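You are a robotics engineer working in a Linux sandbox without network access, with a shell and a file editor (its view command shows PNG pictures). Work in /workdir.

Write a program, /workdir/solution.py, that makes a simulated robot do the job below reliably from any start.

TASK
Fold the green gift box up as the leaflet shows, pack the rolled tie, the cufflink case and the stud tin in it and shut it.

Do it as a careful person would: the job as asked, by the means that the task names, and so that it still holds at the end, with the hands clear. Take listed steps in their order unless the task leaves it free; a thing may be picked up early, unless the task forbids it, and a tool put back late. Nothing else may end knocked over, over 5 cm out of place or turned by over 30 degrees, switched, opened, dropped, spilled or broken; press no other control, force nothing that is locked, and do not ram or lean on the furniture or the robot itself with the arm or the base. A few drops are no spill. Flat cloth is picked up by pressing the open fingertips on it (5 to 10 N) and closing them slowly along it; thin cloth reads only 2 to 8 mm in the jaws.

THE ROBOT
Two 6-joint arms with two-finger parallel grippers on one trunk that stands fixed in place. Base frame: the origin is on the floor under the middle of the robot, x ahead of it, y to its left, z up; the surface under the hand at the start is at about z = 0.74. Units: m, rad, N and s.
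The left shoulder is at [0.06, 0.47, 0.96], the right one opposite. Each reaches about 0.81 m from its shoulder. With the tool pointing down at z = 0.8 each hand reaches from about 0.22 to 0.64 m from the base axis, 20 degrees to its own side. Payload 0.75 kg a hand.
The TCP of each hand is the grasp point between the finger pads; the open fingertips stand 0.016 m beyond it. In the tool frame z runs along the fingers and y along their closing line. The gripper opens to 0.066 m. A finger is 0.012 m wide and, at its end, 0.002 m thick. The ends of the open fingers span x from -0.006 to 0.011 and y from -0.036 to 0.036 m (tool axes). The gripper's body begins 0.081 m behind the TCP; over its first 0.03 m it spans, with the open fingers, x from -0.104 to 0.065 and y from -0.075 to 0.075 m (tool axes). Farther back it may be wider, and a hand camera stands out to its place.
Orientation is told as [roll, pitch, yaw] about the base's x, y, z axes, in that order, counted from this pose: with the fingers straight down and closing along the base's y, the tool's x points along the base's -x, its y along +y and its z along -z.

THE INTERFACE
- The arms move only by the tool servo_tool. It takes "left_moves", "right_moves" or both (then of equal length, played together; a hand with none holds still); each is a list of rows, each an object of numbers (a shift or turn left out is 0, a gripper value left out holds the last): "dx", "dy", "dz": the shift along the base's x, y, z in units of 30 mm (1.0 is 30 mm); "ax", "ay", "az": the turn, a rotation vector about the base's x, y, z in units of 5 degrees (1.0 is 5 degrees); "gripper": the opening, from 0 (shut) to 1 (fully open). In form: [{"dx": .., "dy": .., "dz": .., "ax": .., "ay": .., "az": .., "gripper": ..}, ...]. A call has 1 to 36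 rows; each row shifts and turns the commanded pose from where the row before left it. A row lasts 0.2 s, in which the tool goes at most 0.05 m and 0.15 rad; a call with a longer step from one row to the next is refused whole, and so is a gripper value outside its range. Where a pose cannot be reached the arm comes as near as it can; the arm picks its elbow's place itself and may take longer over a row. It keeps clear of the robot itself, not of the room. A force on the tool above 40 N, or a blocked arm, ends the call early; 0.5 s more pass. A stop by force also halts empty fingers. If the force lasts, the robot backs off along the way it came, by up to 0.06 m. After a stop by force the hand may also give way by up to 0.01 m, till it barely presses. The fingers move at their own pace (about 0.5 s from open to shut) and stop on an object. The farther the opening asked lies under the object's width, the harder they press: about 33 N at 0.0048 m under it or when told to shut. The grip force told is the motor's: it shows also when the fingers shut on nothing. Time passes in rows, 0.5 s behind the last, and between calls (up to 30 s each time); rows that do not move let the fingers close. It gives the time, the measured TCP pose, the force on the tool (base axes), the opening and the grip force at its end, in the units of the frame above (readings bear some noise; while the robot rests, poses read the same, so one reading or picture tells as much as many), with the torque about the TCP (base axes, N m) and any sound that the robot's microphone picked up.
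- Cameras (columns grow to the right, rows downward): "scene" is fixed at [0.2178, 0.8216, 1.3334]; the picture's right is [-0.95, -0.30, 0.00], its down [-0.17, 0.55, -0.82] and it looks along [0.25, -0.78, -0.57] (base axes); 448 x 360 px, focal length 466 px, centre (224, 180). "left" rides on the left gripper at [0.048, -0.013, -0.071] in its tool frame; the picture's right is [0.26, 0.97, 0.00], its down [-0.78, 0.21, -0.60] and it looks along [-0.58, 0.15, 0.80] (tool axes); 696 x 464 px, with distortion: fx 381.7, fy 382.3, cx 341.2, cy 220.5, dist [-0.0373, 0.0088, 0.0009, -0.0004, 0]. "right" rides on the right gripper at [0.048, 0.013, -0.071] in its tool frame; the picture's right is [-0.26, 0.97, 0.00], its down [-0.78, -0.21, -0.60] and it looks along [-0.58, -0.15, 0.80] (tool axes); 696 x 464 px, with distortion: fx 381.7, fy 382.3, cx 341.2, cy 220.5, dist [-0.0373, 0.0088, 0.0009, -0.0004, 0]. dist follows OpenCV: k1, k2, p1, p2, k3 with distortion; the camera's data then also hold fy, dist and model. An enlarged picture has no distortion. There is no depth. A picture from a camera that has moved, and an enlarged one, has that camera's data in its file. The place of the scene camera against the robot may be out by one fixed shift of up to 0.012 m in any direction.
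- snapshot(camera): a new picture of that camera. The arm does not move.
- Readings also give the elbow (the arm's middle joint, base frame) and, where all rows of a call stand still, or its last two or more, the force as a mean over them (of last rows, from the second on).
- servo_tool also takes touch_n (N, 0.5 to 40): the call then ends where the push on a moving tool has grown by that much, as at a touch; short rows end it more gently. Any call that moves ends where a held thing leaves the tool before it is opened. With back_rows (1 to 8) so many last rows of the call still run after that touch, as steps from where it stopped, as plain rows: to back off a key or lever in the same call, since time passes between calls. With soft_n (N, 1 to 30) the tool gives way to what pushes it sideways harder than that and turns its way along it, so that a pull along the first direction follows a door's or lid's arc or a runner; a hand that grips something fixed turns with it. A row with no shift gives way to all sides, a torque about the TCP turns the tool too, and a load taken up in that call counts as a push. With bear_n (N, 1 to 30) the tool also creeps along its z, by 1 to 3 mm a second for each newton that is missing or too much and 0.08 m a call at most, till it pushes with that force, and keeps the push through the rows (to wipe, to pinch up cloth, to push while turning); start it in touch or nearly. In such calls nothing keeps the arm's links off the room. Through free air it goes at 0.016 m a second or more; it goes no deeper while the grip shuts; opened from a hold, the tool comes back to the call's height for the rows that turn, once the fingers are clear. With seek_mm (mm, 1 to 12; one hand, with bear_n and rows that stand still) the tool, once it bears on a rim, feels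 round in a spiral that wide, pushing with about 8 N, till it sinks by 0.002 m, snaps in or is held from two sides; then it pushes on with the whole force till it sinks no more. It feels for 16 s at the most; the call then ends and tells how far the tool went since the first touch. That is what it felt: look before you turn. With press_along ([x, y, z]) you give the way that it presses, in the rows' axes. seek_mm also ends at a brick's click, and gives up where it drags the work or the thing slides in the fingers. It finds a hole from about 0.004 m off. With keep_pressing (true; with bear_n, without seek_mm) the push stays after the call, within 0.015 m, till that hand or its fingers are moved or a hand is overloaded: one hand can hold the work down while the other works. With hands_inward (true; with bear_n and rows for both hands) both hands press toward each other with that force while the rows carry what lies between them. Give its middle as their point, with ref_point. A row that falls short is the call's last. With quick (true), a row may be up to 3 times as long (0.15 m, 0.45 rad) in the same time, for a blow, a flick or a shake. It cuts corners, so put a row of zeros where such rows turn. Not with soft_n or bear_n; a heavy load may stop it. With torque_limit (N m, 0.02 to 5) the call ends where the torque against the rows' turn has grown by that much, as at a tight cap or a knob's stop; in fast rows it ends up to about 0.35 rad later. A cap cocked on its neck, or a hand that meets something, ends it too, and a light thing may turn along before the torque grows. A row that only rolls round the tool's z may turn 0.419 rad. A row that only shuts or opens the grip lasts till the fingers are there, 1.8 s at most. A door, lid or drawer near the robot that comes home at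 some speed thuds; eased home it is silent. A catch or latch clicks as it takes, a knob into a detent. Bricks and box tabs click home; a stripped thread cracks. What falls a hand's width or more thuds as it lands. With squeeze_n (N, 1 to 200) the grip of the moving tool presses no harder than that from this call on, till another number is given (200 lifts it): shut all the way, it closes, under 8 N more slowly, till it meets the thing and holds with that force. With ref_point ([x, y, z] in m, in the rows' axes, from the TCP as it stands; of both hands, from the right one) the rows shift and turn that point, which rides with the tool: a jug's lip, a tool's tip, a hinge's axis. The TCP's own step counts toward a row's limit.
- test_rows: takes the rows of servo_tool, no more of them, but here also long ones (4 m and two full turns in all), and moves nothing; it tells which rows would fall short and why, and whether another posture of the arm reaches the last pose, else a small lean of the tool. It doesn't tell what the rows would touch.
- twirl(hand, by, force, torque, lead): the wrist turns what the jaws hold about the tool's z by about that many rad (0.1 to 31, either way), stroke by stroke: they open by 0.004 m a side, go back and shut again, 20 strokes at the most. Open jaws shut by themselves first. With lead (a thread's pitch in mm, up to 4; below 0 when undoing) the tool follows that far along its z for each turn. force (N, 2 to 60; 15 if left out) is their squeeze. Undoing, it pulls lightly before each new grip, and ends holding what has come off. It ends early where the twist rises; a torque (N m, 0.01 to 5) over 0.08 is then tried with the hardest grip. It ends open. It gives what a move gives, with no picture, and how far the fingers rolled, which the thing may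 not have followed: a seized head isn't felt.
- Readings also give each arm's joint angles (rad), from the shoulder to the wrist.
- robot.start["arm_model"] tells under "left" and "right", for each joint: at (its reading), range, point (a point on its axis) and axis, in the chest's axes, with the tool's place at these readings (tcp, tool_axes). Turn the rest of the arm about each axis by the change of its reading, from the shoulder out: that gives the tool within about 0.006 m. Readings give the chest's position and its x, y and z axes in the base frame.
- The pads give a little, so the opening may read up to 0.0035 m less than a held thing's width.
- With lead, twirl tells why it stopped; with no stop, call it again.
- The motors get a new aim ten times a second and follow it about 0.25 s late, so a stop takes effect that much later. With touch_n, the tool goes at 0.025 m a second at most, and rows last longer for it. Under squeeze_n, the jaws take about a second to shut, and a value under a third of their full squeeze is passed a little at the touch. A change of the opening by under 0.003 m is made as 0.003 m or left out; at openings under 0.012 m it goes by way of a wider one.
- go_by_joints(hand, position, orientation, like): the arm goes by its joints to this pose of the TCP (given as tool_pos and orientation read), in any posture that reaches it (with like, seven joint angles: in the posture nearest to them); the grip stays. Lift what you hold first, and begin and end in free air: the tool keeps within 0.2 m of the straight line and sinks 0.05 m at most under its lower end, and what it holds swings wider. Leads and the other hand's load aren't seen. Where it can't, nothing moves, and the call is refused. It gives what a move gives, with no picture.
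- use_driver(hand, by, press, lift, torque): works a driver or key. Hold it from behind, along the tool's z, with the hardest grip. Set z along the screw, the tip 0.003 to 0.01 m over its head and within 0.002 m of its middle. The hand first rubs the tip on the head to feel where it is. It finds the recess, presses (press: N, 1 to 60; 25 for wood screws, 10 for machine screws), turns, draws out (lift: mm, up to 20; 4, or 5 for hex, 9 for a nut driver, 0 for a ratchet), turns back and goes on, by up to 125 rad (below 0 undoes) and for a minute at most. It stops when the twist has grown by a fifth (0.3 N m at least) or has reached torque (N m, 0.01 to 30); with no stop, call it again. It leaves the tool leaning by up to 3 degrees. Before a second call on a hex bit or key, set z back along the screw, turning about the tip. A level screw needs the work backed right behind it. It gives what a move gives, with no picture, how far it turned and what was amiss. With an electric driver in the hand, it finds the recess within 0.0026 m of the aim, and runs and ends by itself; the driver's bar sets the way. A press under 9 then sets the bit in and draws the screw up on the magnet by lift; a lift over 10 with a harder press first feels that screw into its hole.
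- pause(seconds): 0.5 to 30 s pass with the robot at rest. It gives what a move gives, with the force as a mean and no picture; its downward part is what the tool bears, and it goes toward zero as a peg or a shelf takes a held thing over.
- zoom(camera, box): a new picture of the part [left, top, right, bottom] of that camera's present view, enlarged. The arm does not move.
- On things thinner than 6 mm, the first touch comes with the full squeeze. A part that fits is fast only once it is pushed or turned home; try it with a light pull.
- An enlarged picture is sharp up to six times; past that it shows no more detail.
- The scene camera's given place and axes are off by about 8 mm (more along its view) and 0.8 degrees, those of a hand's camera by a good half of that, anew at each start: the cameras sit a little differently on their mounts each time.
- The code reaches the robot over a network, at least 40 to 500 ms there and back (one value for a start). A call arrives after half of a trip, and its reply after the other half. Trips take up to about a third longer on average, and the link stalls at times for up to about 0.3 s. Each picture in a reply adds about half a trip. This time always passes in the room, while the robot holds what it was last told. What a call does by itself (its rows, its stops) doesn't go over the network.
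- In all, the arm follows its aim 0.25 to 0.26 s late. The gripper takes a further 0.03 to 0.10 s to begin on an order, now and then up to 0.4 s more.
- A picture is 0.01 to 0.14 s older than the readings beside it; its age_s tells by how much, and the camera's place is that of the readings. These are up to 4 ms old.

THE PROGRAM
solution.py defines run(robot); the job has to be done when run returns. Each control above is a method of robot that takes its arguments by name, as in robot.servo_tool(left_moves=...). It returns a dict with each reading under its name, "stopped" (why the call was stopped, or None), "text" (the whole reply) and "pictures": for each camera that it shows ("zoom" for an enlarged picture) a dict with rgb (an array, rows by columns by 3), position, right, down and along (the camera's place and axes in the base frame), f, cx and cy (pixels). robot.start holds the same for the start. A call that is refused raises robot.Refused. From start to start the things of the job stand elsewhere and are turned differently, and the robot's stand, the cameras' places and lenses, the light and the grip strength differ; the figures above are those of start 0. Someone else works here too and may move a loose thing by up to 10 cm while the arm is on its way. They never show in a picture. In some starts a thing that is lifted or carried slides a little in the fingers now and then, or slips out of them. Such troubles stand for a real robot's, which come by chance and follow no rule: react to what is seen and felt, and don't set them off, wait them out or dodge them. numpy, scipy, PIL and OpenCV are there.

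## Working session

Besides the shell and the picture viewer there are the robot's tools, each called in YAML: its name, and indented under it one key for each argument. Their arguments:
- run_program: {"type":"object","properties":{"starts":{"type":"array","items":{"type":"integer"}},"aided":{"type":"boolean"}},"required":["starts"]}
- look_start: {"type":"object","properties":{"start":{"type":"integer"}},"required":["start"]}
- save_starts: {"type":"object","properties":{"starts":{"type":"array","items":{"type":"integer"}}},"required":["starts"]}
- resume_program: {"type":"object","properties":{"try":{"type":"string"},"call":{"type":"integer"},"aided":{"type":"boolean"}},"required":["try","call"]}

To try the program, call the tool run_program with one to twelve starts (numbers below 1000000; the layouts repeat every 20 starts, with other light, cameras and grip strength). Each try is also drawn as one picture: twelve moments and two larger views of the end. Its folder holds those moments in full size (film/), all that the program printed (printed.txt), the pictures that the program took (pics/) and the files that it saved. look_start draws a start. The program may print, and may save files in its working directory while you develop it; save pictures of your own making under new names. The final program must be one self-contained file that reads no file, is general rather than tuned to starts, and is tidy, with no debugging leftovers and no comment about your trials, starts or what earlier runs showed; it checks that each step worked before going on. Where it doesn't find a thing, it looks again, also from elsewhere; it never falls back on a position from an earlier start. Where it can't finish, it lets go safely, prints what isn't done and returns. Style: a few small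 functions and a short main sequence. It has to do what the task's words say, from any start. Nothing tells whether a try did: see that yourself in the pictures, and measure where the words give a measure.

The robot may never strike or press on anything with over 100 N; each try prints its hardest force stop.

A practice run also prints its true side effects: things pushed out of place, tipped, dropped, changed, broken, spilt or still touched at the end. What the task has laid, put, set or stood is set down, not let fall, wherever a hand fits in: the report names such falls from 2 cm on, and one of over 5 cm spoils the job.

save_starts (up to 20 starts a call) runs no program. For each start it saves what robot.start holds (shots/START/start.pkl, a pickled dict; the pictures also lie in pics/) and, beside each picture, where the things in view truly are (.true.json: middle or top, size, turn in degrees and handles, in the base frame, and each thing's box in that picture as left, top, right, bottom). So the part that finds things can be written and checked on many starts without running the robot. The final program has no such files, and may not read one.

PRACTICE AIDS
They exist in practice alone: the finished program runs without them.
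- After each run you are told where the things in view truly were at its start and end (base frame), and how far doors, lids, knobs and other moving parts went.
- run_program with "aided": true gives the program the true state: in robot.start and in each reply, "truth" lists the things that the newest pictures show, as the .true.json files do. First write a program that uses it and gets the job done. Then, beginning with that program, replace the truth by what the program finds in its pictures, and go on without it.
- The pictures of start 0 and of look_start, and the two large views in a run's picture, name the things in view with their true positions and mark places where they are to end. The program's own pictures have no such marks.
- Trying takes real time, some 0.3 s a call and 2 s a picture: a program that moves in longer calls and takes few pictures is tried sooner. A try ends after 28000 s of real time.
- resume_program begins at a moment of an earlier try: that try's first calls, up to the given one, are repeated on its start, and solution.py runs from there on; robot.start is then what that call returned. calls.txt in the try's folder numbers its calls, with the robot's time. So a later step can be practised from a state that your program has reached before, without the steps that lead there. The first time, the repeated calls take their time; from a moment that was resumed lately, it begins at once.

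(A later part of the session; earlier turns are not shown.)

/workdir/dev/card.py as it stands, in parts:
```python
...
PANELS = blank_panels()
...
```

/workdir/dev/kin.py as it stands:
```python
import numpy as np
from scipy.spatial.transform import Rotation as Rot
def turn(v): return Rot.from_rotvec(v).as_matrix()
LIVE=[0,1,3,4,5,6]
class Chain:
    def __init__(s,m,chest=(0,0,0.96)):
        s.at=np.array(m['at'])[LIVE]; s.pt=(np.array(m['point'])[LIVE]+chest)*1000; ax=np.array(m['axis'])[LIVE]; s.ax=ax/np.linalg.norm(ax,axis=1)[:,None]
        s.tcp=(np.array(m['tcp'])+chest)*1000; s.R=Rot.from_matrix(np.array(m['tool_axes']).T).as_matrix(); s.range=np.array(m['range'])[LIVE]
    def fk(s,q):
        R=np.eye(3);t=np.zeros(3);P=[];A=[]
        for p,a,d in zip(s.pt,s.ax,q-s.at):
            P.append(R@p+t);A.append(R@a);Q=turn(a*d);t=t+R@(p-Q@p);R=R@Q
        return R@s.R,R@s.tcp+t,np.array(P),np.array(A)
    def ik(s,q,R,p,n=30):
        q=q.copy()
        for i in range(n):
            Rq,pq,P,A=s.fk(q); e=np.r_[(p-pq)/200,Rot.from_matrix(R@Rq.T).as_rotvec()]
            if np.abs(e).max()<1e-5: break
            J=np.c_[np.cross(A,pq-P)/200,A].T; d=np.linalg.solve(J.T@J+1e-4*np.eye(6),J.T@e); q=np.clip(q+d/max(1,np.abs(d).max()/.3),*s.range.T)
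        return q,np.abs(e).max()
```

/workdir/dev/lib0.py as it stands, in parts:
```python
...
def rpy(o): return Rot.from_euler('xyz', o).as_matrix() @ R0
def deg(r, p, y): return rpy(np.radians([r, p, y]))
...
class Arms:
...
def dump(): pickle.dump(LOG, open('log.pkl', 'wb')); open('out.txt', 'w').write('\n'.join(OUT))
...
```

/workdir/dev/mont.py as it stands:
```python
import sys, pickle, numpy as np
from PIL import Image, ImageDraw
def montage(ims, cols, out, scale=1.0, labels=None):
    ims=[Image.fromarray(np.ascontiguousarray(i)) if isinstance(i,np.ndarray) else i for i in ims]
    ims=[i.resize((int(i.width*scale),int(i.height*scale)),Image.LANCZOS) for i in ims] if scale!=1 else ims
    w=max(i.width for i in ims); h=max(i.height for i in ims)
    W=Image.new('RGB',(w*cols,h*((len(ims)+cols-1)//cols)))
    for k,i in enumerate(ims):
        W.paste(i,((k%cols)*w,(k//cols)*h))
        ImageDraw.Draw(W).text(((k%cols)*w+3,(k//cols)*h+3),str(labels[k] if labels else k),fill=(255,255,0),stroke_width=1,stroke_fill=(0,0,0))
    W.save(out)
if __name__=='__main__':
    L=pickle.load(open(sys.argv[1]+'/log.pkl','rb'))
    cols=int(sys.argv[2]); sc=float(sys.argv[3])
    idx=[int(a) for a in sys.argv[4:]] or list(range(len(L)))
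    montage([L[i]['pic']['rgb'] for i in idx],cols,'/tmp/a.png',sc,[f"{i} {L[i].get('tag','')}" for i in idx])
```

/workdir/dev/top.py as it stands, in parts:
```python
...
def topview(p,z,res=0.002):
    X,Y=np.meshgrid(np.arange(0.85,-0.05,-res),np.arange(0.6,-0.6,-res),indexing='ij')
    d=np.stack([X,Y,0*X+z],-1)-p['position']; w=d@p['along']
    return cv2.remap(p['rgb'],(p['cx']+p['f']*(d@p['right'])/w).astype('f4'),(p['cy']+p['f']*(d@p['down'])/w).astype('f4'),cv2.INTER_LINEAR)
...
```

View /tmp/a.png

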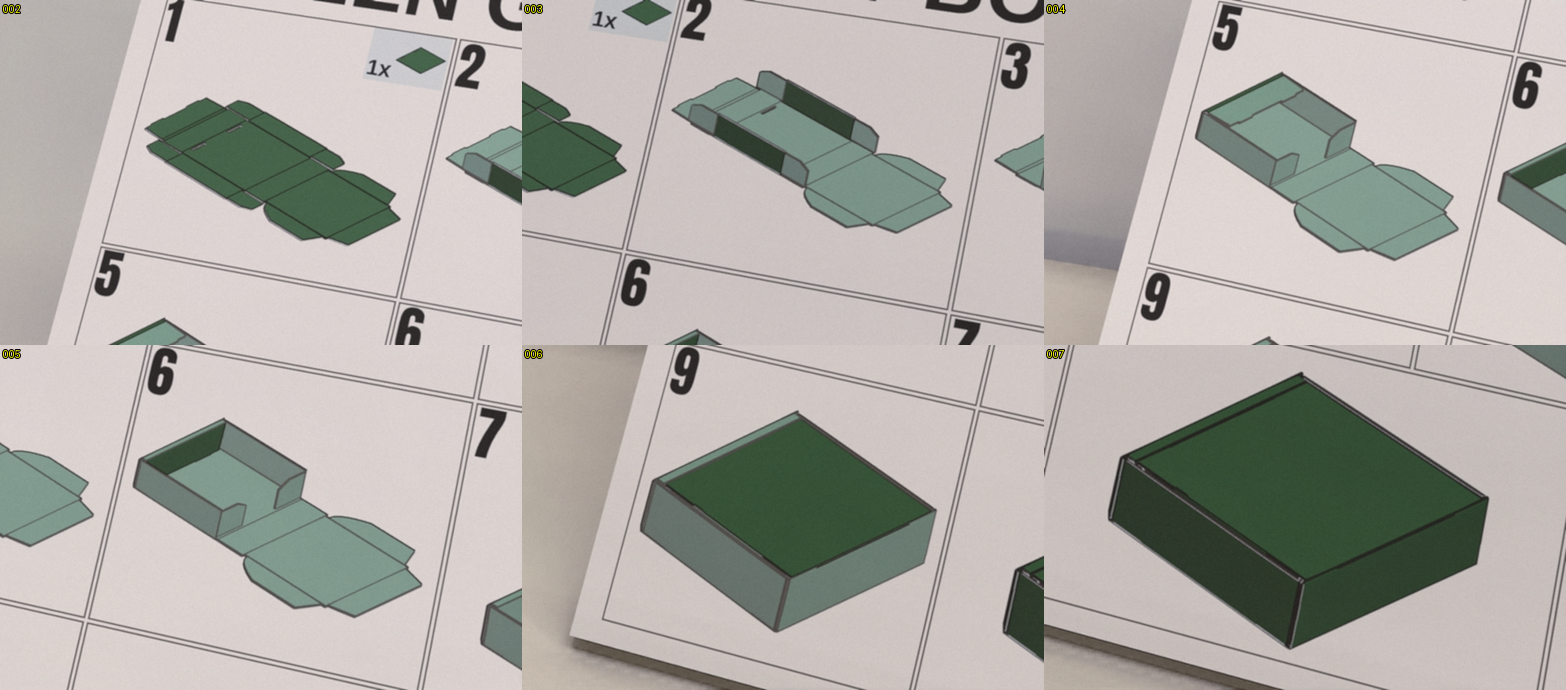

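```bash
cd /workdir; cat > dev/lay.py <<'E'
import sys, json, pickle, numpy as np, cv2
sys.path.insert(0,'dev')
from card import PANELS
from top import topview
from mont import montage
def things(s):
    T={}
    for c in ['scene','left','right']:
        for t in json.load(open(f'shots/{s}/pics/000_{c}.true.json'))['things']: T[t['name']]=t
    return T
if __name__=='__main__':
    P=np.load('dev/true_poses.npy'); ims=[]; res=0.003
    px=lambda x,y:(int((0.6-y)/res),int((0.85-x)/res))
    for s in range(20):
        S=pickle.load(open(f'shots/{s}/start.pkl','rb')); im=topview(S['pictures']['scene'],0.74,res).copy(); T=things(s)
        a=P[s][2]; R=np.array([[np.cos(a),-np.sin(a)],[np.sin(a),np.cos(a)]])
        for p in PANELS.values():
            cv2.polylines(im,[np.array([px(*(R@np.array(q)/1000+P[s][:2])) for q in p[3]])],True,(255,0,255),1)
        for n,c in (('rolled tie',(255,0,0)),('cufflink case',(0,0,255)),('stud tin',(255,200,0))):
            if n in T: cv2.circle(im,px(*T[n]['centre'][:2]),9,c,2)
        if 'box leaflet' in T:
            t=T['box leaflet']; cv2.polylines(im,[cv2.boxPoints((px(*t['centre'][:2]),(t['size'][1]/res,t['size'][0]/res),-t['yaw'])).astype(int)],True,(0,255,255),1)
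        cv2.line(im,px(.18,.6),px(.18,-.6),(255,255,255),1)
        for x in (.3,.4,.5,.6):
            for y in (-.2,0,.2,.4): cv2.circle(im,px(x,y),1,(255,0,0),-1)
        ims.append(im[20:260,:360])
        print(s,np.round(P[s][:2],2),round(np.degrees(a)),[T[n]['centre'][:2] if n in T else None for n in ('rolled tie','cufflink case','stud tin')],(T['box leaflet']['centre'][:2],T['box leaflet']['yaw']) if 'box leaflet' in T else None)
    montage(ims,5,'/tmp/a.png')
E
python3 dev/lay.py
```

```text
0 [0.41 0.11] 32 [[0.506, -0.207], [0.592, -0.12], [0.28, -0.07]] None
1 [0.32 0.14] -2 [[0.449, -0.098], [0.366, -0.155], [0.349, -0.07]] None
2 [0.44 0.26] -19 [[0.414, -0.131], [0.419, -0.04], [0.318, 0.026]] None
3 [0.3  0.19] 1 [[0.569, -0.054], [0.326, -0.167], [0.325, -0.07]] ([0.602, 0.266], -87.0)
4 [0.44 0.04] 6 [[0.623, -0.142], [0.602, -0.234], [0.436, -0.218]] None
5 [0.31 0.11] 1 [[0.408, -0.127], [0.324, -0.125], [0.499, 0.069]] None
6 [0.47 0.12] -1 [[0.324, -0.146], [0.642, -0.108], [0.308, -0.042]] None
7 [0.31 0.13] 23 [None, [0.369, -0.104], [0.291, -0.112]] None
8 [0.26 0.2 ] -16 [[0.433, -0.012], [0.282, -0.244], [0.274, -0.05]] ([0.673, 0.247], -82.0)
9 [0.46 0.11] -7 [[0.639, -0.176], [0.596, -0.091], [0.397, -0.125]] None
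10 [0.29 0.05] 15 [[0.419, -0.175], [0.298, -0.247], [0.474, -0.268]] ([0.662, 0.074], -104.0)
11 [0.26 0.07] -1 [[0.438, -0.127], [0.336, -0.206], [0.425, -0.255]] ([0.626, 0.1], -102.0)
12 [0.43 0.25] -34 [[0.535, -0.144], [0.521, 0.031], [0.383, -0.005]] None
13 [0.37 0.2 ] -5 [[0.296, -0.081], [0.533, -0.142], [0.428, -0.067]] None
14 [0.41 0.2 ] 12 [[0.4, -0.277], [0.321, -0.09], [0.525, -0.029]] None
15 [0.36 0.12] -4 [[0.285, -0.236], [0.443, -0.204], [0.591, -0.056]] None
16 [0.44 0.07] 25 [[0.393, -0.344], [0.594, -0.264], [0.505, -0.241]] None
17 [0.42 0.06] -27 [[0.582, -0.137], [0.634, -0.302], [0.429, -0.207]] None
18 [0.39 0.01] -13 [[0.572, -0.323], [0.317, -0.36], [0.565, -0.128]] None
19 [ 0.46 -0.01] 13 [[0.535, -0.237], [0.411, -0.302], [0.282, -0.234]] None
```

View /tmp/a.png

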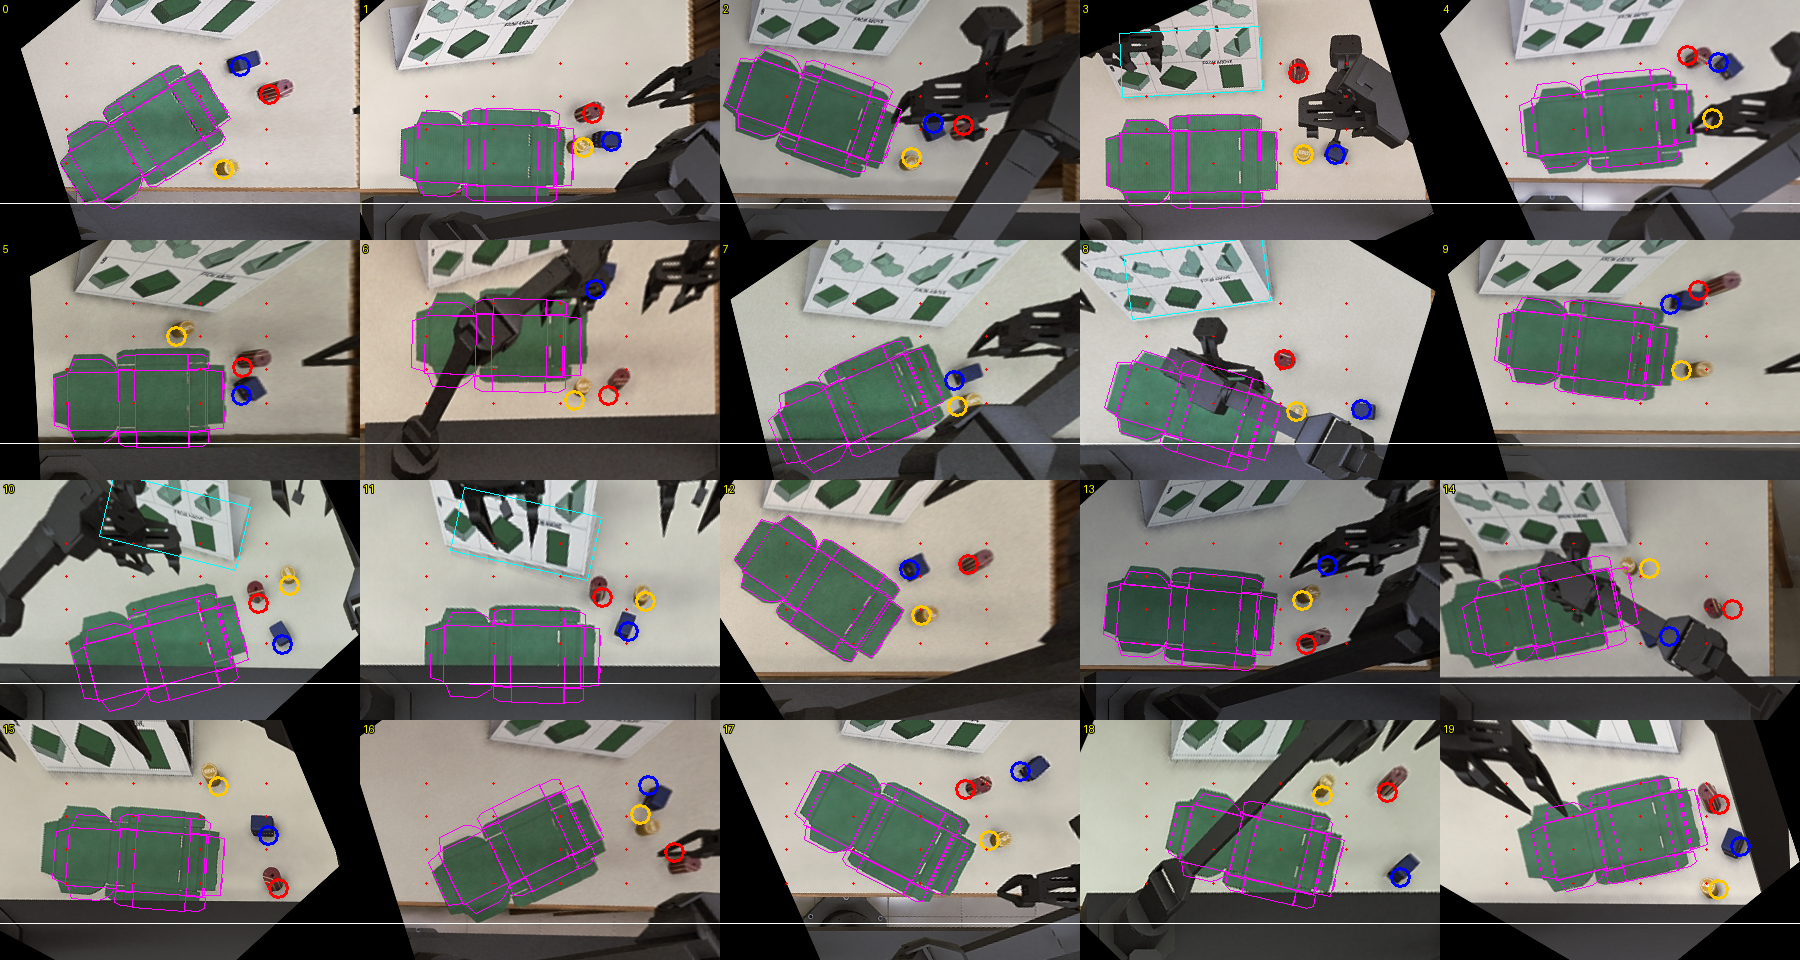

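```bash
cd /workdir; python3 dev/kerr.py 2>&1 | grep -v '^      ' | head -24; cat > dev/e6.py <<'E'
def run(robot):
    A = Arms(robot); rng = np.random.default_rng(1); D = []
    try:
        open('/workdir/dev/kin.py').read(); print('can read workdir')
    except Exception as e: print('no', e)
    for i in range(70):
        rows = {}
        if i % 7 == 0:
            base = {h: (np.array([rng.uniform(.3, .42), s * rng.uniform(.14, .3), rng.uniform(.85, .92)]), Rot.from_rotvec([rng.uniform(-.1, .6) * -s, rng.uniform(-.5, .3), 0]).as_matrix() @ deg(0, 0, rng.uniform(-30, 30))) for h, s in (('left', 1), ('right', -1))}
        sc = rng.choice([1, .4])
        T = {h: (b[0] + sc * rng.uniform(-.03, .03, 3), Rot.from_rotvec(sc * rng.uniform(-.15, .15, 3)).as_matrix() @ b[1]) for h, b in base.items()}
        n = 14 if i % 7 == 0 else int(rng.choice([4, 8]))
        before = dict(A.cmd)
        A.r = robot.servo_tool(**{h + '_moves': A.rows(h, *T[h], n) for h in T})
        D.append(dict(cmd=dict(A.cmd), before=before, n=n, r={k: v for k, v in A.r.items() if k != 'pictures'}))
        if i % 10 == 3:
            A.r = robot.pause(seconds=1.0); D[-1]['r2'] = {k: v for k, v in A.r.items() if k != 'pictures'}
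    print(A.r['text'])
    pickle.dump(dict(D=D, model=robot.start['arm_model']), open('trail.pkl', 'wb'))
E
cat dev/lib0.py dev/e6.py > solution.py
```

```text
011_start18 left fk err [0.62 0.64 0.68] raw rms [3.4  1.8  1.37 1.3  0.68 0.54] mean [ 1.84  1.96  1.5  -2.64  1.07  6.  ]
   off+he resid mm [0.3  0.4  0.31] deg [0.03 0.06 0.05]
   +sag resid mm [0.3  0.4  0.26] deg [0.03 0.06 0.05]
   +sag+sgn+dir resid mm [0.32 0.36 0.22] deg [0.04 0.05 0.05]
   +sag+base resid mm [0.28 0.29 0.17] deg [0.04 0.05 0.05]
011_start18 right fk err [0.79 0.48 0.6 ] raw rms [3.65 3.67 4.16 0.91 1.04 1.36] mean [  3.3    6.07  -8.61  -5.79 -10.23  13.07]
   off+he resid mm [0.47 0.46 0.58] deg [0.06 0.15 0.09]
   +sag resid mm [0.49 0.43 0.57] deg [0.08 0.12 0.08]
   +sag+sgn+dir resid mm [0.46 0.43 0.57] deg [0.08 0.12 0.08]
   +sag+base resid mm [0.39 0.34 0.42] deg [0.05 0.08 0.09]
011_start38 left fk err [0.71 0.48 0.71] raw rms [1.6  1.26 0.43 1.36 0.72 0.35] mean [ 1.81 -2.15 -5.06 -2.04  1.52  5.25]
   off+he resid mm [0.26 0.3  0.31] deg [0.04 0.06 0.06]
   +sag resid mm [0.27 0.3  0.27] deg [0.04 0.06 0.06]
   +sag+sgn+dir resid mm [0.28 0.29 0.24] deg [0.05 0.06 0.05]
   +sag+base resid mm [0.22 0.25 0.22] deg [0.04 0.05 0.06]
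011_start38 right fk err [0.76 0.54 0.71] raw rms [3.72 1.72 3.58 2.41 1.59 1.99] mean [-0.12  3.42 -9.68 -4.91 -7.97 11.64]
   off+he resid mm [0.76 0.55 0.48] deg [0.06 0.19 0.13]
   +sag resid mm [0.77 0.52 0.47] deg [0.08 0.17 0.11]
   +sag+sgn+dir resid mm [0.75 0.51 0.46] deg [0.08 0.17 0.11]
   +sag+base resid mm [0.65 0.39 0.31] deg [0.05 0.13 0.12]
```

run_program:
  starts: [18,3]
  aided: true

```text
start 18: the program ran to its end; ended at 172 s after 77 calls; force stops 0; side effects: none; picture: runs/012_start18/film.png
truly, at the start (base frame, m): green gift box middle [0.387, 0.006, 0.741], turned -13.0 degrees; rolled tie middle [0.572, -0.323, 0.757], turned 171.0 degrees; green gift box inside top [0.387, 0.007, 0.743], turned -13.0 degrees; cufflink case middle [0.317, -0.36, 0.753], turned 135.0 degrees; stud tin middle [0.565, -0.128, 0.751], turned -126.0 degrees; green gift box left side middle [0.274, 0.033, 0.741], turned to 0.0 degrees (shut 90.0, open 0.0); green gift box left front ear middle [0.25, -0.072, 0.741], turned to -0.0 degrees (shut 90.0, open 0.0); green gift box left back ear middle [0.299, 0.135, 0.741], turned to 0.0 degrees (shut 90.0, open 0.0); green gift box inner wall middle [0.35, -0.15, 0.741], turned to 0.0 degrees (shut 90.0, open 0.0); green gift box front wall middle [0.362, -0.097, 0.741], turned to -0.0 degrees (shut 90.0, open 0.0); green gift box back wall middle [0.411, 0.109, 0.741], turned to -0.0 degrees (shut 90.0, open 0.0); green gift box wall top middle [0.356, -0.124, 0.741], turned to -0.0 degrees (shut 90.0, open 0.0); green gift box right side middle [0.499, -0.021, 0.741], turned to 0.0 degrees (shut 90.0, open 0.0); green gift box left lid wing middle [0.333, 0.234, 0.741],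 turned to 0.0 degrees (shut 90.0, open 0.0); green gift box right front ear middle [0.474, -0.125, 0.741], turned to -0.0 degrees (shut 90.0, open 0.0); green gift box lid middle [0.434, 0.207, 0.741], turned to 0.0 degrees (shut 90.0, open 0.0)
truly, at the end (base frame, m): green gift box middle [0.387, 0.006, 0.741], turned -13.0 degrees; rolled tie middle [0.572, -0.323, 0.757], turned 171.0 degrees; green gift box inside top [0.387, 0.007, 0.743], turned -13.0 degrees; cufflink case middle [0.317, -0.36, 0.753], turned 135.0 degrees; stud tin middle [0.565, -0.128, 0.751], turned -126.0 degrees; green gift box left lid wing middle [0.333, 0.234, 0.741], turned to 0.0 degrees (shut 90.0, open 0.0); green gift box lid middle [0.434, 0.207, 0.741], turned to 0.0 degrees (shut 90.0, open 0.0); green gift box left back ear middle [0.299, 0.135, 0.741], turned to 0.0 degrees (shut 90.0, open 0.0); green gift box back wall middle [0.411, 0.109, 0.741], turned to -0.0 degrees (shut 90.0, open 0.0); green gift box lid flap middle [0.457, 0.3, 0.741], turned to 0.0 degrees (shut 90.0, open 0.0); green gift box left side middle [0.274, 0.033, 0.741], turned to 0.0 degrees (shut 90.0, open 0.0); green gift box right lid wing middle [0.538, 0.185, 0.741], turned to 0.0 degrees (shut 90.0, open 0.0); green gift box right back ear middle [0.523, 0.081, 0.741], turned to 0.0 degrees (shut 90.0, open 0.0); green gift box inner wall middle [0.35, -0.15, 0.741], turned to 0.0 degrees (shut 90.0, open 0.0); green gift box wall top middle [0.356, -0.124, 0.741], turned to -0.0 degrees (shut 90.0, open 0.0); green gift box right side middle [0.499, -0.021, 0.741], turned to 0.0 degrees (shut 90.0, open 0.0)
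truly, parts that move: green gift box left side turns from 90 (shut) to 0 (open) degrees: 0 at the start, 0 to 0 on the way, 0 at the end; green gift box left front ear turns from 90 (shut) to 0 (open) degrees: -0 at the start, -0 to -0 on the way, -0 at the end; green gift box left back ear turns from 90 (shut) to 0 (open) degrees: 0 at the start, 0 to 0 on the way, 0 at the end; green gift box inner wall turns from 90 (shut) to 0 (open) degrees: 0 at the start, 0 to 0 on the way, 0 at the end; green gift box front wall turns from 90 (shut) to 0 (open) degrees: -0 at the start, -0 to -0 on the way, -0 at the end; green gift box back wall turns from 90 (shut) to 0 (open) degrees: -0 at the start, -0 to -0 on the way, -0 at the end; green gift box wall top turns from 90 (shut) to 0 (open) degrees: -0 at the start, -0 to -0 on the way, -0 at the end; green gift box right side turns from 90 (shut) to 0 (open) degrees: 0 at the start, 0 to 0 on the way, 0 at the end
can read workdir
time: 172.1
left_tool_pos: [0.3557, 0.1911, 0.8428]
left_orientation: [-0.171, 0.338, 0.223]
left_wrist_force: [1.1, 0.2, 3.7]
left_torque: [0.14, 0.22, -0.18]
left_gripper_width: 0.066
left_grip_force: 0.0
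left_joint angles: [0.581, 0.433, 0.0, 1.775, 0.414, 1.082, 0.609]
left_elbow: [0.21, 0.371, 1.2069]
right_tool_pos: [0.3687, -0.3075, 0.922]
right_orientation: [0.491, 0.159, 0.276]
right_wrist_force: [1.3, 0.6, -5.9]
right_torque: [0.07, -0.07, -0.05]
right_gripper_width: 0.066
right_grip_force: 0.0
right_joint angles: [0.216, 0.171, 0.0, 1.922, 0.504, 1.279, -0.223]
right_elbow: [0.167, -0.446, 1.2451]
left joints allow a turn about the tool's z of: [3.665, -2.443]
right joints allow a turn about the tool's z of: [3.142, -2.793]
chest position: [0.0001, 0.0, 0.96]
chest axes: [[1.0, 0.0, 0.0], [0.0, 1.0, 0.0], [0.0, 0.0, 1.0]]

start 3: the program ran to its end; ended at 153 s after 77 calls; force stops 0; side effects: none; picture: runs/012_start3/film.png
truly, at the start (base frame, m): green gift box middle [0.305, 0.193, 0.741], turned 1.0 degrees; rolled tie middle [0.569, -0.054, 0.757], turned -89.0 degrees; green gift box inside top [0.305, 0.195, 0.743], turned 1.0 degrees; cufflink case middle [0.326, -0.167, 0.753], turned 67.0 degrees; stud tin middle [0.325, -0.07, 0.751], turned 80.0 degrees; box leaflet middle [0.602, 0.266, 0.873], turned -87.0 degrees; green gift box right back ear middle [0.419, 0.3, 0.741], turned to 0.0 degrees (shut 90.0, open 0.0); green gift box right lid wing middle [0.408, 0.404, 0.741], turned to 0.0 degrees (shut 90.0, open 0.0); green gift box right side middle [0.421, 0.194, 0.741], turned to 0.0 degrees (shut 90.0, open 0.0); green gift box back wall middle [0.304, 0.299, 0.741], turned to -0.0 degrees (shut 90.0, open 0.0); green gift box lid middle [0.302, 0.399, 0.741], turned to 0.0 degrees (shut 90.0, open 0.0); green gift box right front ear middle [0.422, 0.087, 0.741], turned to -0.0 degrees (shut 90.0,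 open 0.0); green gift box lid flap middle [0.301, 0.495, 0.741], turned to 0.0 degrees (shut 90.0, open 0.0); green gift box front wall middle [0.306, 0.087, 0.741], turned to -0.0 degrees (shut 90.0, open 0.0); green gift box left back ear middle [0.188, 0.297, 0.741], turned to 0.0 degrees (shut 90.0, open 0.0); green gift box inner wall middle [0.307, 0.033, 0.741], turned to 0.0 degrees (shut 90.0, open 0.0)
truly, at the end (base frame, m): green gift box middle [0.305, 0.193, 0.741], turned 1.0 degrees; rolled tie middle [0.569, -0.054, 0.757], turned -89.0 degrees; green gift box inside top [0.305, 0.195, 0.743], turned 1.0 degrees; cufflink case middle [0.326, -0.167, 0.753], turned 67.0 degrees; stud tin middle [0.325, -0.07, 0.751], turned 80.0 degrees; green gift box right side middle [0.421, 0.194, 0.741], turned to 0.0 degrees (shut 90.0, open 0.0); green gift box front wall middle [0.306, 0.087, 0.741], turned to -0.0 degrees (shut 90.0, open 0.0); green gift box right front ear middle [0.422, 0.087, 0.741], turned to -0.0 degrees (shut 90.0, open 0.0); green gift box back wall middle [0.304, 0.299, 0.741], turned to -0.0 degrees (shut 90.0, open 0.0); green gift box right back ear middle [0.419, 0.3, 0.741], turned to 0.0 degrees (shut 90.0, open 0.0); green gift box wall top middle [0.307, 0.06, 0.741], turned to -0.0 degrees (shut 90.0, open 0.0); green gift box inner wall middle [0.307, 0.033, 0.741], turned to 0.0 degrees (shut 90.0, open 0.0); green gift box left side middle [0.189, 0.192, 0.741], turned to 0.0 degrees (shut 90.0, open 0.0); green gift box left front ear middle [0.191, 0.084, 0.741], turned to -0.0 degrees (shut 90.0, open 0.0); green gift box left back ear middle [0.188, 0.297, 0.741], turned to 0.0 degrees (shut 90.0, open 0.0); green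 gift box lid middle [0.302, 0.399, 0.741], turned to 0.0 degrees (shut 90.0, open 0.0)
truly, parts that move: green gift box right back ear turns from 90 (shut) to 0 (open) degrees: 0 at the start, 0 to 0 on the way, 0 at the end; green gift box right lid wing turns from 90 (shut) to 0 (open) degrees: 0 at the start, 0 to 0 on the way, 0 at the end; green gift box right side turns from 90 (shut) to 0 (open) degrees: 0 at the start, 0 to 0 on the way, 0 at the end; green gift box back wall turns from 90 (shut) to 0 (open) degrees: -0 at the start, -0 to -0 on the way, -0 at the end; green gift box lid turns from 90 (shut) to 0 (open) degrees: 0 at the start, 0 to 0 on the way, 0 at the end; green gift box right front ear turns from 90 (shut) to 0 (open) degrees: -0 at the start, -0 to -0 on the way, -0 at the end; green gift box lid flap turns from 90 (shut) to 0 (open) degrees: 0 at the start, 0 to 0 on the way, 0 at the end; green gift box front wall turns from 90 (shut) to 0 (open) degrees: -0 at the start, -0 to -0 on the way, -0 at the end
can read workdir
time: 152.9
left_tool_pos: [0.3563, 0.1898, 0.8426]
left_orientation: [-0.157, 0.326, 0.224]
left_wrist_force: [-1.0, 0.5, 4.3]
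left_torque: [0.15, 0.19, -0.17]
left_gripper_width: 0.0659
left_grip_force: 0.0
left_joint angles: [0.592, 0.436, 0.0, 1.766, 0.393, 1.084, 0.628]
left_elbow: [0.2099, 0.3689, 1.2069]
right_tool_pos: [0.3667, -0.3078, 0.9253]
right_orientation: [0.508, 0.164, 0.277]
right_wrist_force: [1.0, -0.4, -5.9]
right_torque: [0.1, 0.09, 0.0]
right_gripper_width: 0.0659
right_grip_force: 0.1
right_joint angles: [0.209, 0.166, 0.0, 1.923, 0.517, 1.293, -0.23]
right_elbow: [0.1659, -0.4469, 1.2461]
left joints allow a turn about the tool's z of: [3.665, -2.443]
right joints allow a turn about the tool's z of: [3.142, -2.793]
chest position: [-0.0001, -0.0001, 0.96]
chest axes: [[1.0, 0.0, 0.0], [0.0, 1.0, 0.0], [0.0, 0.0, 1.0]]
```

```bash
cd /workdir; cat > dev/trail.py <<'E'
import sys, pickle; sys.path.insert(0,'dev')
from kin import *; from lib0 import rpy
import matplotlib; 
E
python3 -c "import matplotlib" 2>&1; cat > dev/trail.py <<'E'
import sys, pickle, cv2; sys.path.insert(0,'dev')
from kin import *; from lib0 import rpy
np.set_printoptions(precision=2,suppress=True,linewidth=170)
im=np.full((4*260,6*260,3),255,np.uint8); row=0
for run in ('012_start18','012_start3'):
    L=pickle.load(open(f'runs/{run}/trail.pkl','rb'))
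    for h in ('left','right'):
        ch=Chain(L['model'][h]); Q=[];C=[];T=[]
        for d in L['D']:
            q=np.array(d['r'][h+'_joint angles'])[LIVE]; R,p,Pt,A=ch.fk(q)
            qr=ch.ik(q,rpy(d['r'][h+'_orientation']),1000*np.array(d['r'][h+'_tool_pos']))[0]
            qc=ch.ik(q,d['cmd'][h][1],1000*d['cmd'][h][0])[0]; Q.append(qr);C.append(qc)
            com=[(0.9,p-R[:,2]*120-R[:,0]*10,6),(0.4,Pt[4],4),(0.9,(Pt[2]+Pt[3])/2*0.6+Pt[3]*.4,3),(0.8,(Pt[1]+2*Pt[2])/3,2)]
            T.append([sum(m*9.81*np.cross(c-Pt[j],[0,0,-1])@A[j]/1000 for m,c,n in com if j<n) for j in range(6)])
            if 'r2' in d and h=='left': print('pause',np.array(d['r2'][h+'_tool_pos'])*1000-np.array(d['r'][h+'_tool_pos'])*1000)
        Q,C,T=np.degrees(Q),np.degrees(C),np.array(T)
        want=C[1:]-Q[:-1]; err=(C-Q)[1:]
        for j in range(6):
            o=np.array([j*260+130,row*260+130]); cv2.line(im,o-[120,0],o+[120,0],(200,200,200)); cv2.line(im,o-[0,120],o+[0,120],(200,200,200))
            for k in (-1,1): cv2.line(im,o+[-5,k*60],o+[5,k*60],(0,0,0))
            for w,e in zip(want[:,j],err[:,j]): cv2.circle(im,(int(o[0]+np.clip(w*15,-125,125)),int(o[1]-np.clip(e*60,-125,125))),2,(0,0,200),-1)
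            big=np.abs(want[:,j])>2
            X=np.c_[np.sign(want[big,j]),np.ones(big.sum()),T[1:][big,j]]; x=np.linalg.lstsq(X,err[big,j],rcond=None)[0]
            print(run,h,j,x,'res %.2f'%(err[big,j]-X@x).std(),'tau %.2f'%T[:,j].mean())
        row+=1
cv2.imwrite('/tmp/a.png',im)
E
python3 dev/trail.py
```

```text
Traceback (most recent call last):
  File "<string>", line 1, in <module>
    import matplotlib
ModuleNotFoundError: No module named 'matplotlib'
pause [-0.4  0.4 -0.2]
pause [ 0.6 -0.4  0.4]
pause [-0.1  0.3 -0.5]
pause [ 0.3 -0.6  0.5]
pause [0.  0.3 0. ]
pause [-0.4  0.3  0. ]
pause [ 0.7 -0.2  0. ]
012_start18 left 0 [0.13 0.95 0.  ] res 0.30 tau 0.00
012_start18 left 1 [ 0.91  1.58 -0.09] res 0.30 tau 7.35
012_start18 left 2 [ 0.59  0.21 -0.23] res 0.38 tau 4.20
012_start18 left 3 [ 0.56 -0.89 -0.76] res 1.05 tau -0.07
012_start18 left 4 [ 0.45 -0.89  1.41] res 0.71 tau 0.08
012_start18 left 5 [  0.41   1.77 -22.88] res 1.06 tau 0.02
012_start18 right 0 [ 0.16 -0.07  0.  ] res 0.18 tau 0.00
012_start18 right 1 [ 1.   0.1 -0.1] res 0.28 tau 7.78
012_start18 right 2 [ 0.55 -1.65  0.23] res 0.29 tau 4.25
012_start18 right 3 [0.25 0.59 2.84] res 0.94 tau -0.02
012_start18 right 4 [ 0.29  0.47 -0.59] res 0.27 tau 0.08
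012_start18 right 5 [  0.11  -0.02 -22.6 ] res 0.98 tau 0.02
pause [-0.1  0.2  0.1]
pause [ 0.3 -0.5 -0.1]
pause [ 0.2  0.5 -0.4]
pause [ 0.1 -0.4  0.4]
pause [-0.2  0.2 -0.1]
pause [-0.3  1.2  0. ]
pause [ 0.3 -0.4  0.2]
012_start3 left 0 [0.18 0.28 0.  ] res 0.26 tau 0.00
012_start3 left 1 [ 1.03  1.74 -0.15] res 0.19 tau 7.39
012_start3 left 2 [ 0.51  0.19 -0.17] res 0.28 tau 4.20
012_start3 left 3 [0.44 0.55 1.35] res 0.84 tau -0.06
012_start3 left 4 [ 0.33 -0.43 -0.61] res 0.34 tau 0.08
012_start3 left 5 [  0.35   0.43 -28.58] res 0.92 tau 0.02
012_start3 right 0 [0.15 0.28 0.  ] res 0.25 tau 0.00
012_start3 right 1 [ 1.06  1.4  -0.16] res 0.23 tau 7.70
012_start3 right 2 [ 0.52 -2.16  0.24] res 0.22 tau 4.27
012_start3 right 3 [ 0.12 -0.69  0.77] res 0.79 tau -0.03
012_start3 right 4 [0.35 0.16 0.62] res 0.29 tau 0.08
012_start3 right 5 [ 0.09  0.74 -0.37] res 0.88 tau 0.02
```

View /tmp/a.png

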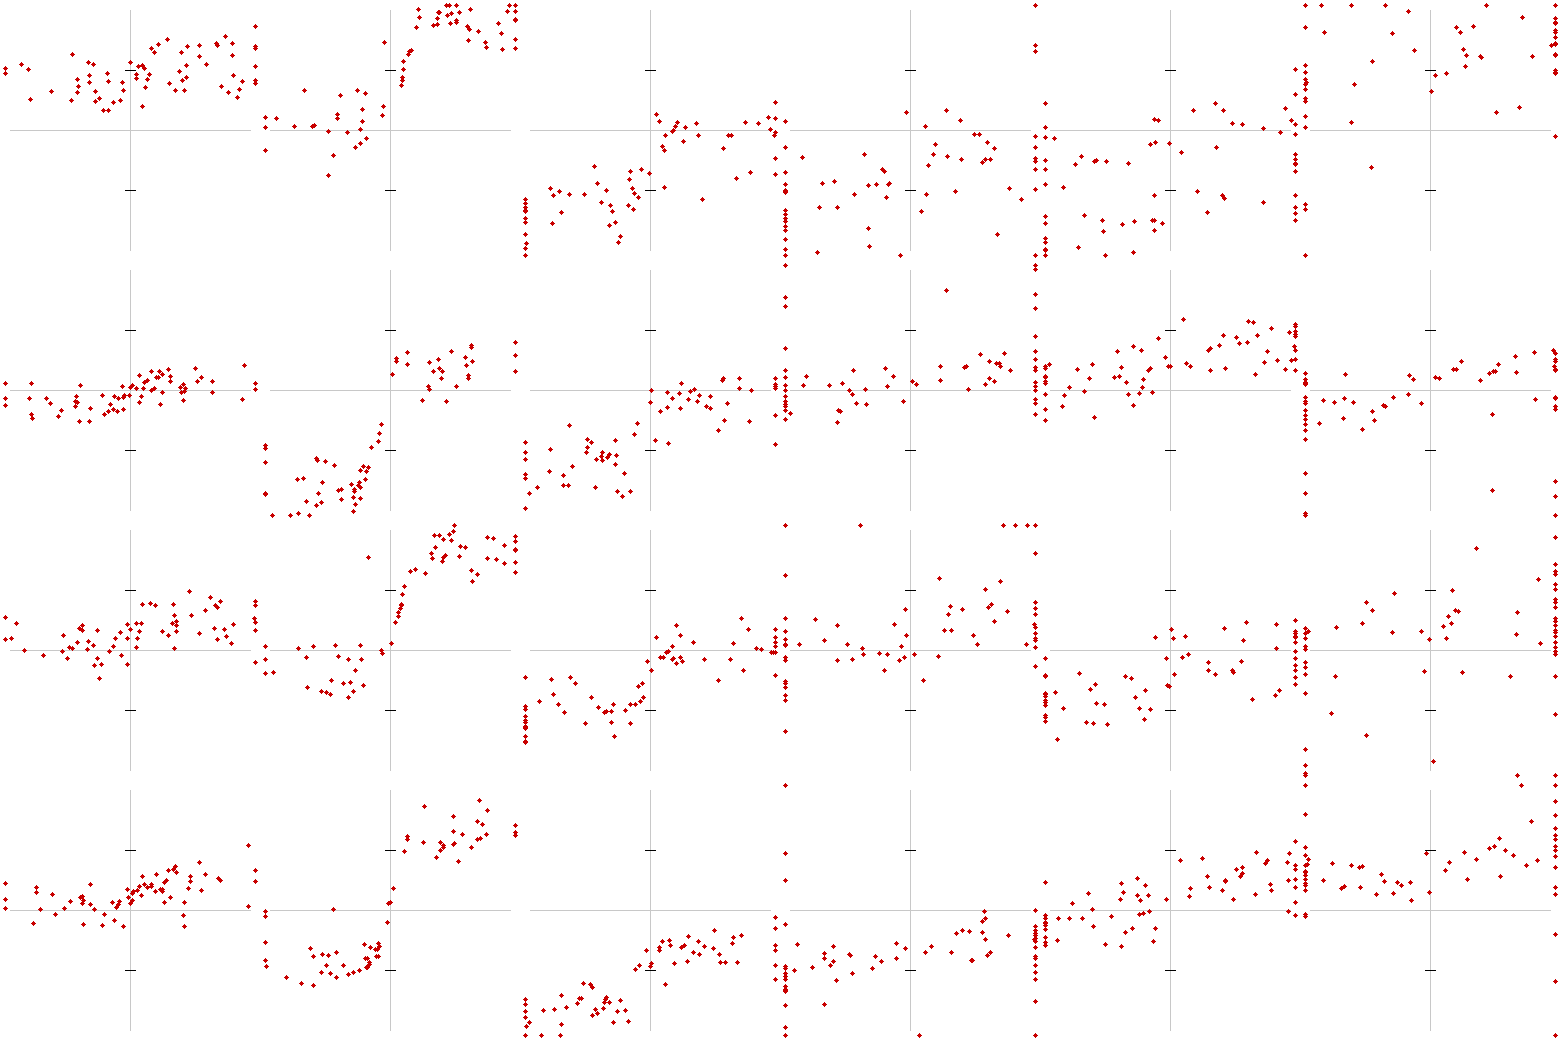

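```bash
cd /workdir; head -c 1500 runs/012_start18/calls.txt; cat > dev/trail2.py <<'E'
import sys, pickle, cv2; sys.path.insert(0,'dev')
from kin import *; from lib0 import rpy
np.set_printoptions(precision=1,suppress=True,linewidth=170)
band=np.radians([.15,1.0,.55,.3,.3,.3])
im=np.full((4*260,6*260,3),255,np.uint8); row=0
for run in ('012_start18','012_start3'):
    L=pickle.load(open(f'runs/{run}/trail.pkl','rb'))
    for h in ('left','right'):
        ch=Chain(L['model'][h]); E=[]; qp=None
        for i,d in enumerate(L['D']):
            q=np.array(d['r'][h+'_joint angles'])[LIVE]
            qr=ch.ik(q,rpy(d['r'][h+'_orientation']),1000*np.array(d['r'][h+'_tool_pos']))[0]
            if qp is not None:
                R,p=ch.fk(qr+band*np.sign(qr-qp))[:2]; ok=np.abs(qr-qp)[:3].min()>np.radians(.3)
                e=np.r_[p-1000*d['cmd'][h][0],np.degrees(Rot.from_matrix(R@d['cmd'][h][1].T).as_rotvec())]
                for j in range(6): cv2.circle(im,(j*260+20+3*i,int(row*260+130-e[j]*(10 if j<3 else 50))),2,(0,0,200) if ok else (200,200,200),-1)
            qp=qr
        for j in range(6): cv2.line(im,(j*260+20,row*260+130),(j*260+240,row*260+130),(0,0,0))
        row+=1
cv2.imwrite('/tmp/a.png',im)
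E
python3 dev/trail2.py
```

```text
1 3.5 s servo_tool
2 5.9 s servo_tool
3 7.5 s servo_tool
4 9.3 s servo_tool
5 11.0 s pause
6 12.6 s servo_tool
7 15.0 s servo_tool
8 17.4 s servo_tool
9 21.0 s servo_tool
10 22.7 s servo_tool
11 24.3 s servo_tool
12 26.7 s servo_tool
13 28.3 s servo_tool
14 29.9 s servo_tool
15 31.4 s servo_tool
16 33.3 s pause
17 37.0 s servo_tool
18 38.6 s servo_tool
19 40.2 s servo_tool
20 42.6 s servo_tool
21 45.0 s servo_tool
22 46.6 s servo_tool
23 48.5 s servo_tool
24 52.1 s servo_tool
25 54.5 s servo_tool
26 56.9 s servo_tool
27 58.7 s pause
28 60.3 s servo_tool
29 62.8 s servo_tool
30 64.4 s servo_tool
31 66.2 s servo_tool
32 69.8 s servo_tool
33 72.3 s servo_tool
34 74.7 s servo_tool
35 76.2 s servo_tool
36 77.8 s servo_tool
37 80.2 s servo_tool
38 82.0 s pause
39 83.7 s servo_tool
40 87.2 s servo_tool
41 89.6 s servo_tool
42 92.0 s servo_tool
43 94.4 s servo_tool
44 96.8 s servo_tool
45 98.4 s servo_tool
46 100.8 s servo_tool
47 104.6 s servo_tool
48 106.4 s servo_tool
49 108.2 s pause
50 110.7 s servo_tool
51 113.1 s servo_tool
52 115.5 s servo_tool
53 117.9 s servo_tool
54 119.6 s servo_tool
55 123.2 s servo_tool
56 125.6 s servo_tool
57 127.2 s servo_tool
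58 128.8 s servo_tool
59 130.5 s servo_tool
60 132.3 s pause
61 134.8 s servo_tool
62 137.2 s servo_tool
63 140.7 s servo_tool
64 143.1 s servo_tool
65 145.5 s servo_tool
66 147.9 s servo_tool
67 150.3 s servo_tool
68 152.7 s servo_tool
69 154.4 s servo_tool
70 158.0 s servo_tool
71 159.8 s pause
72 162.1 s servo_tool
73 164.6 
```

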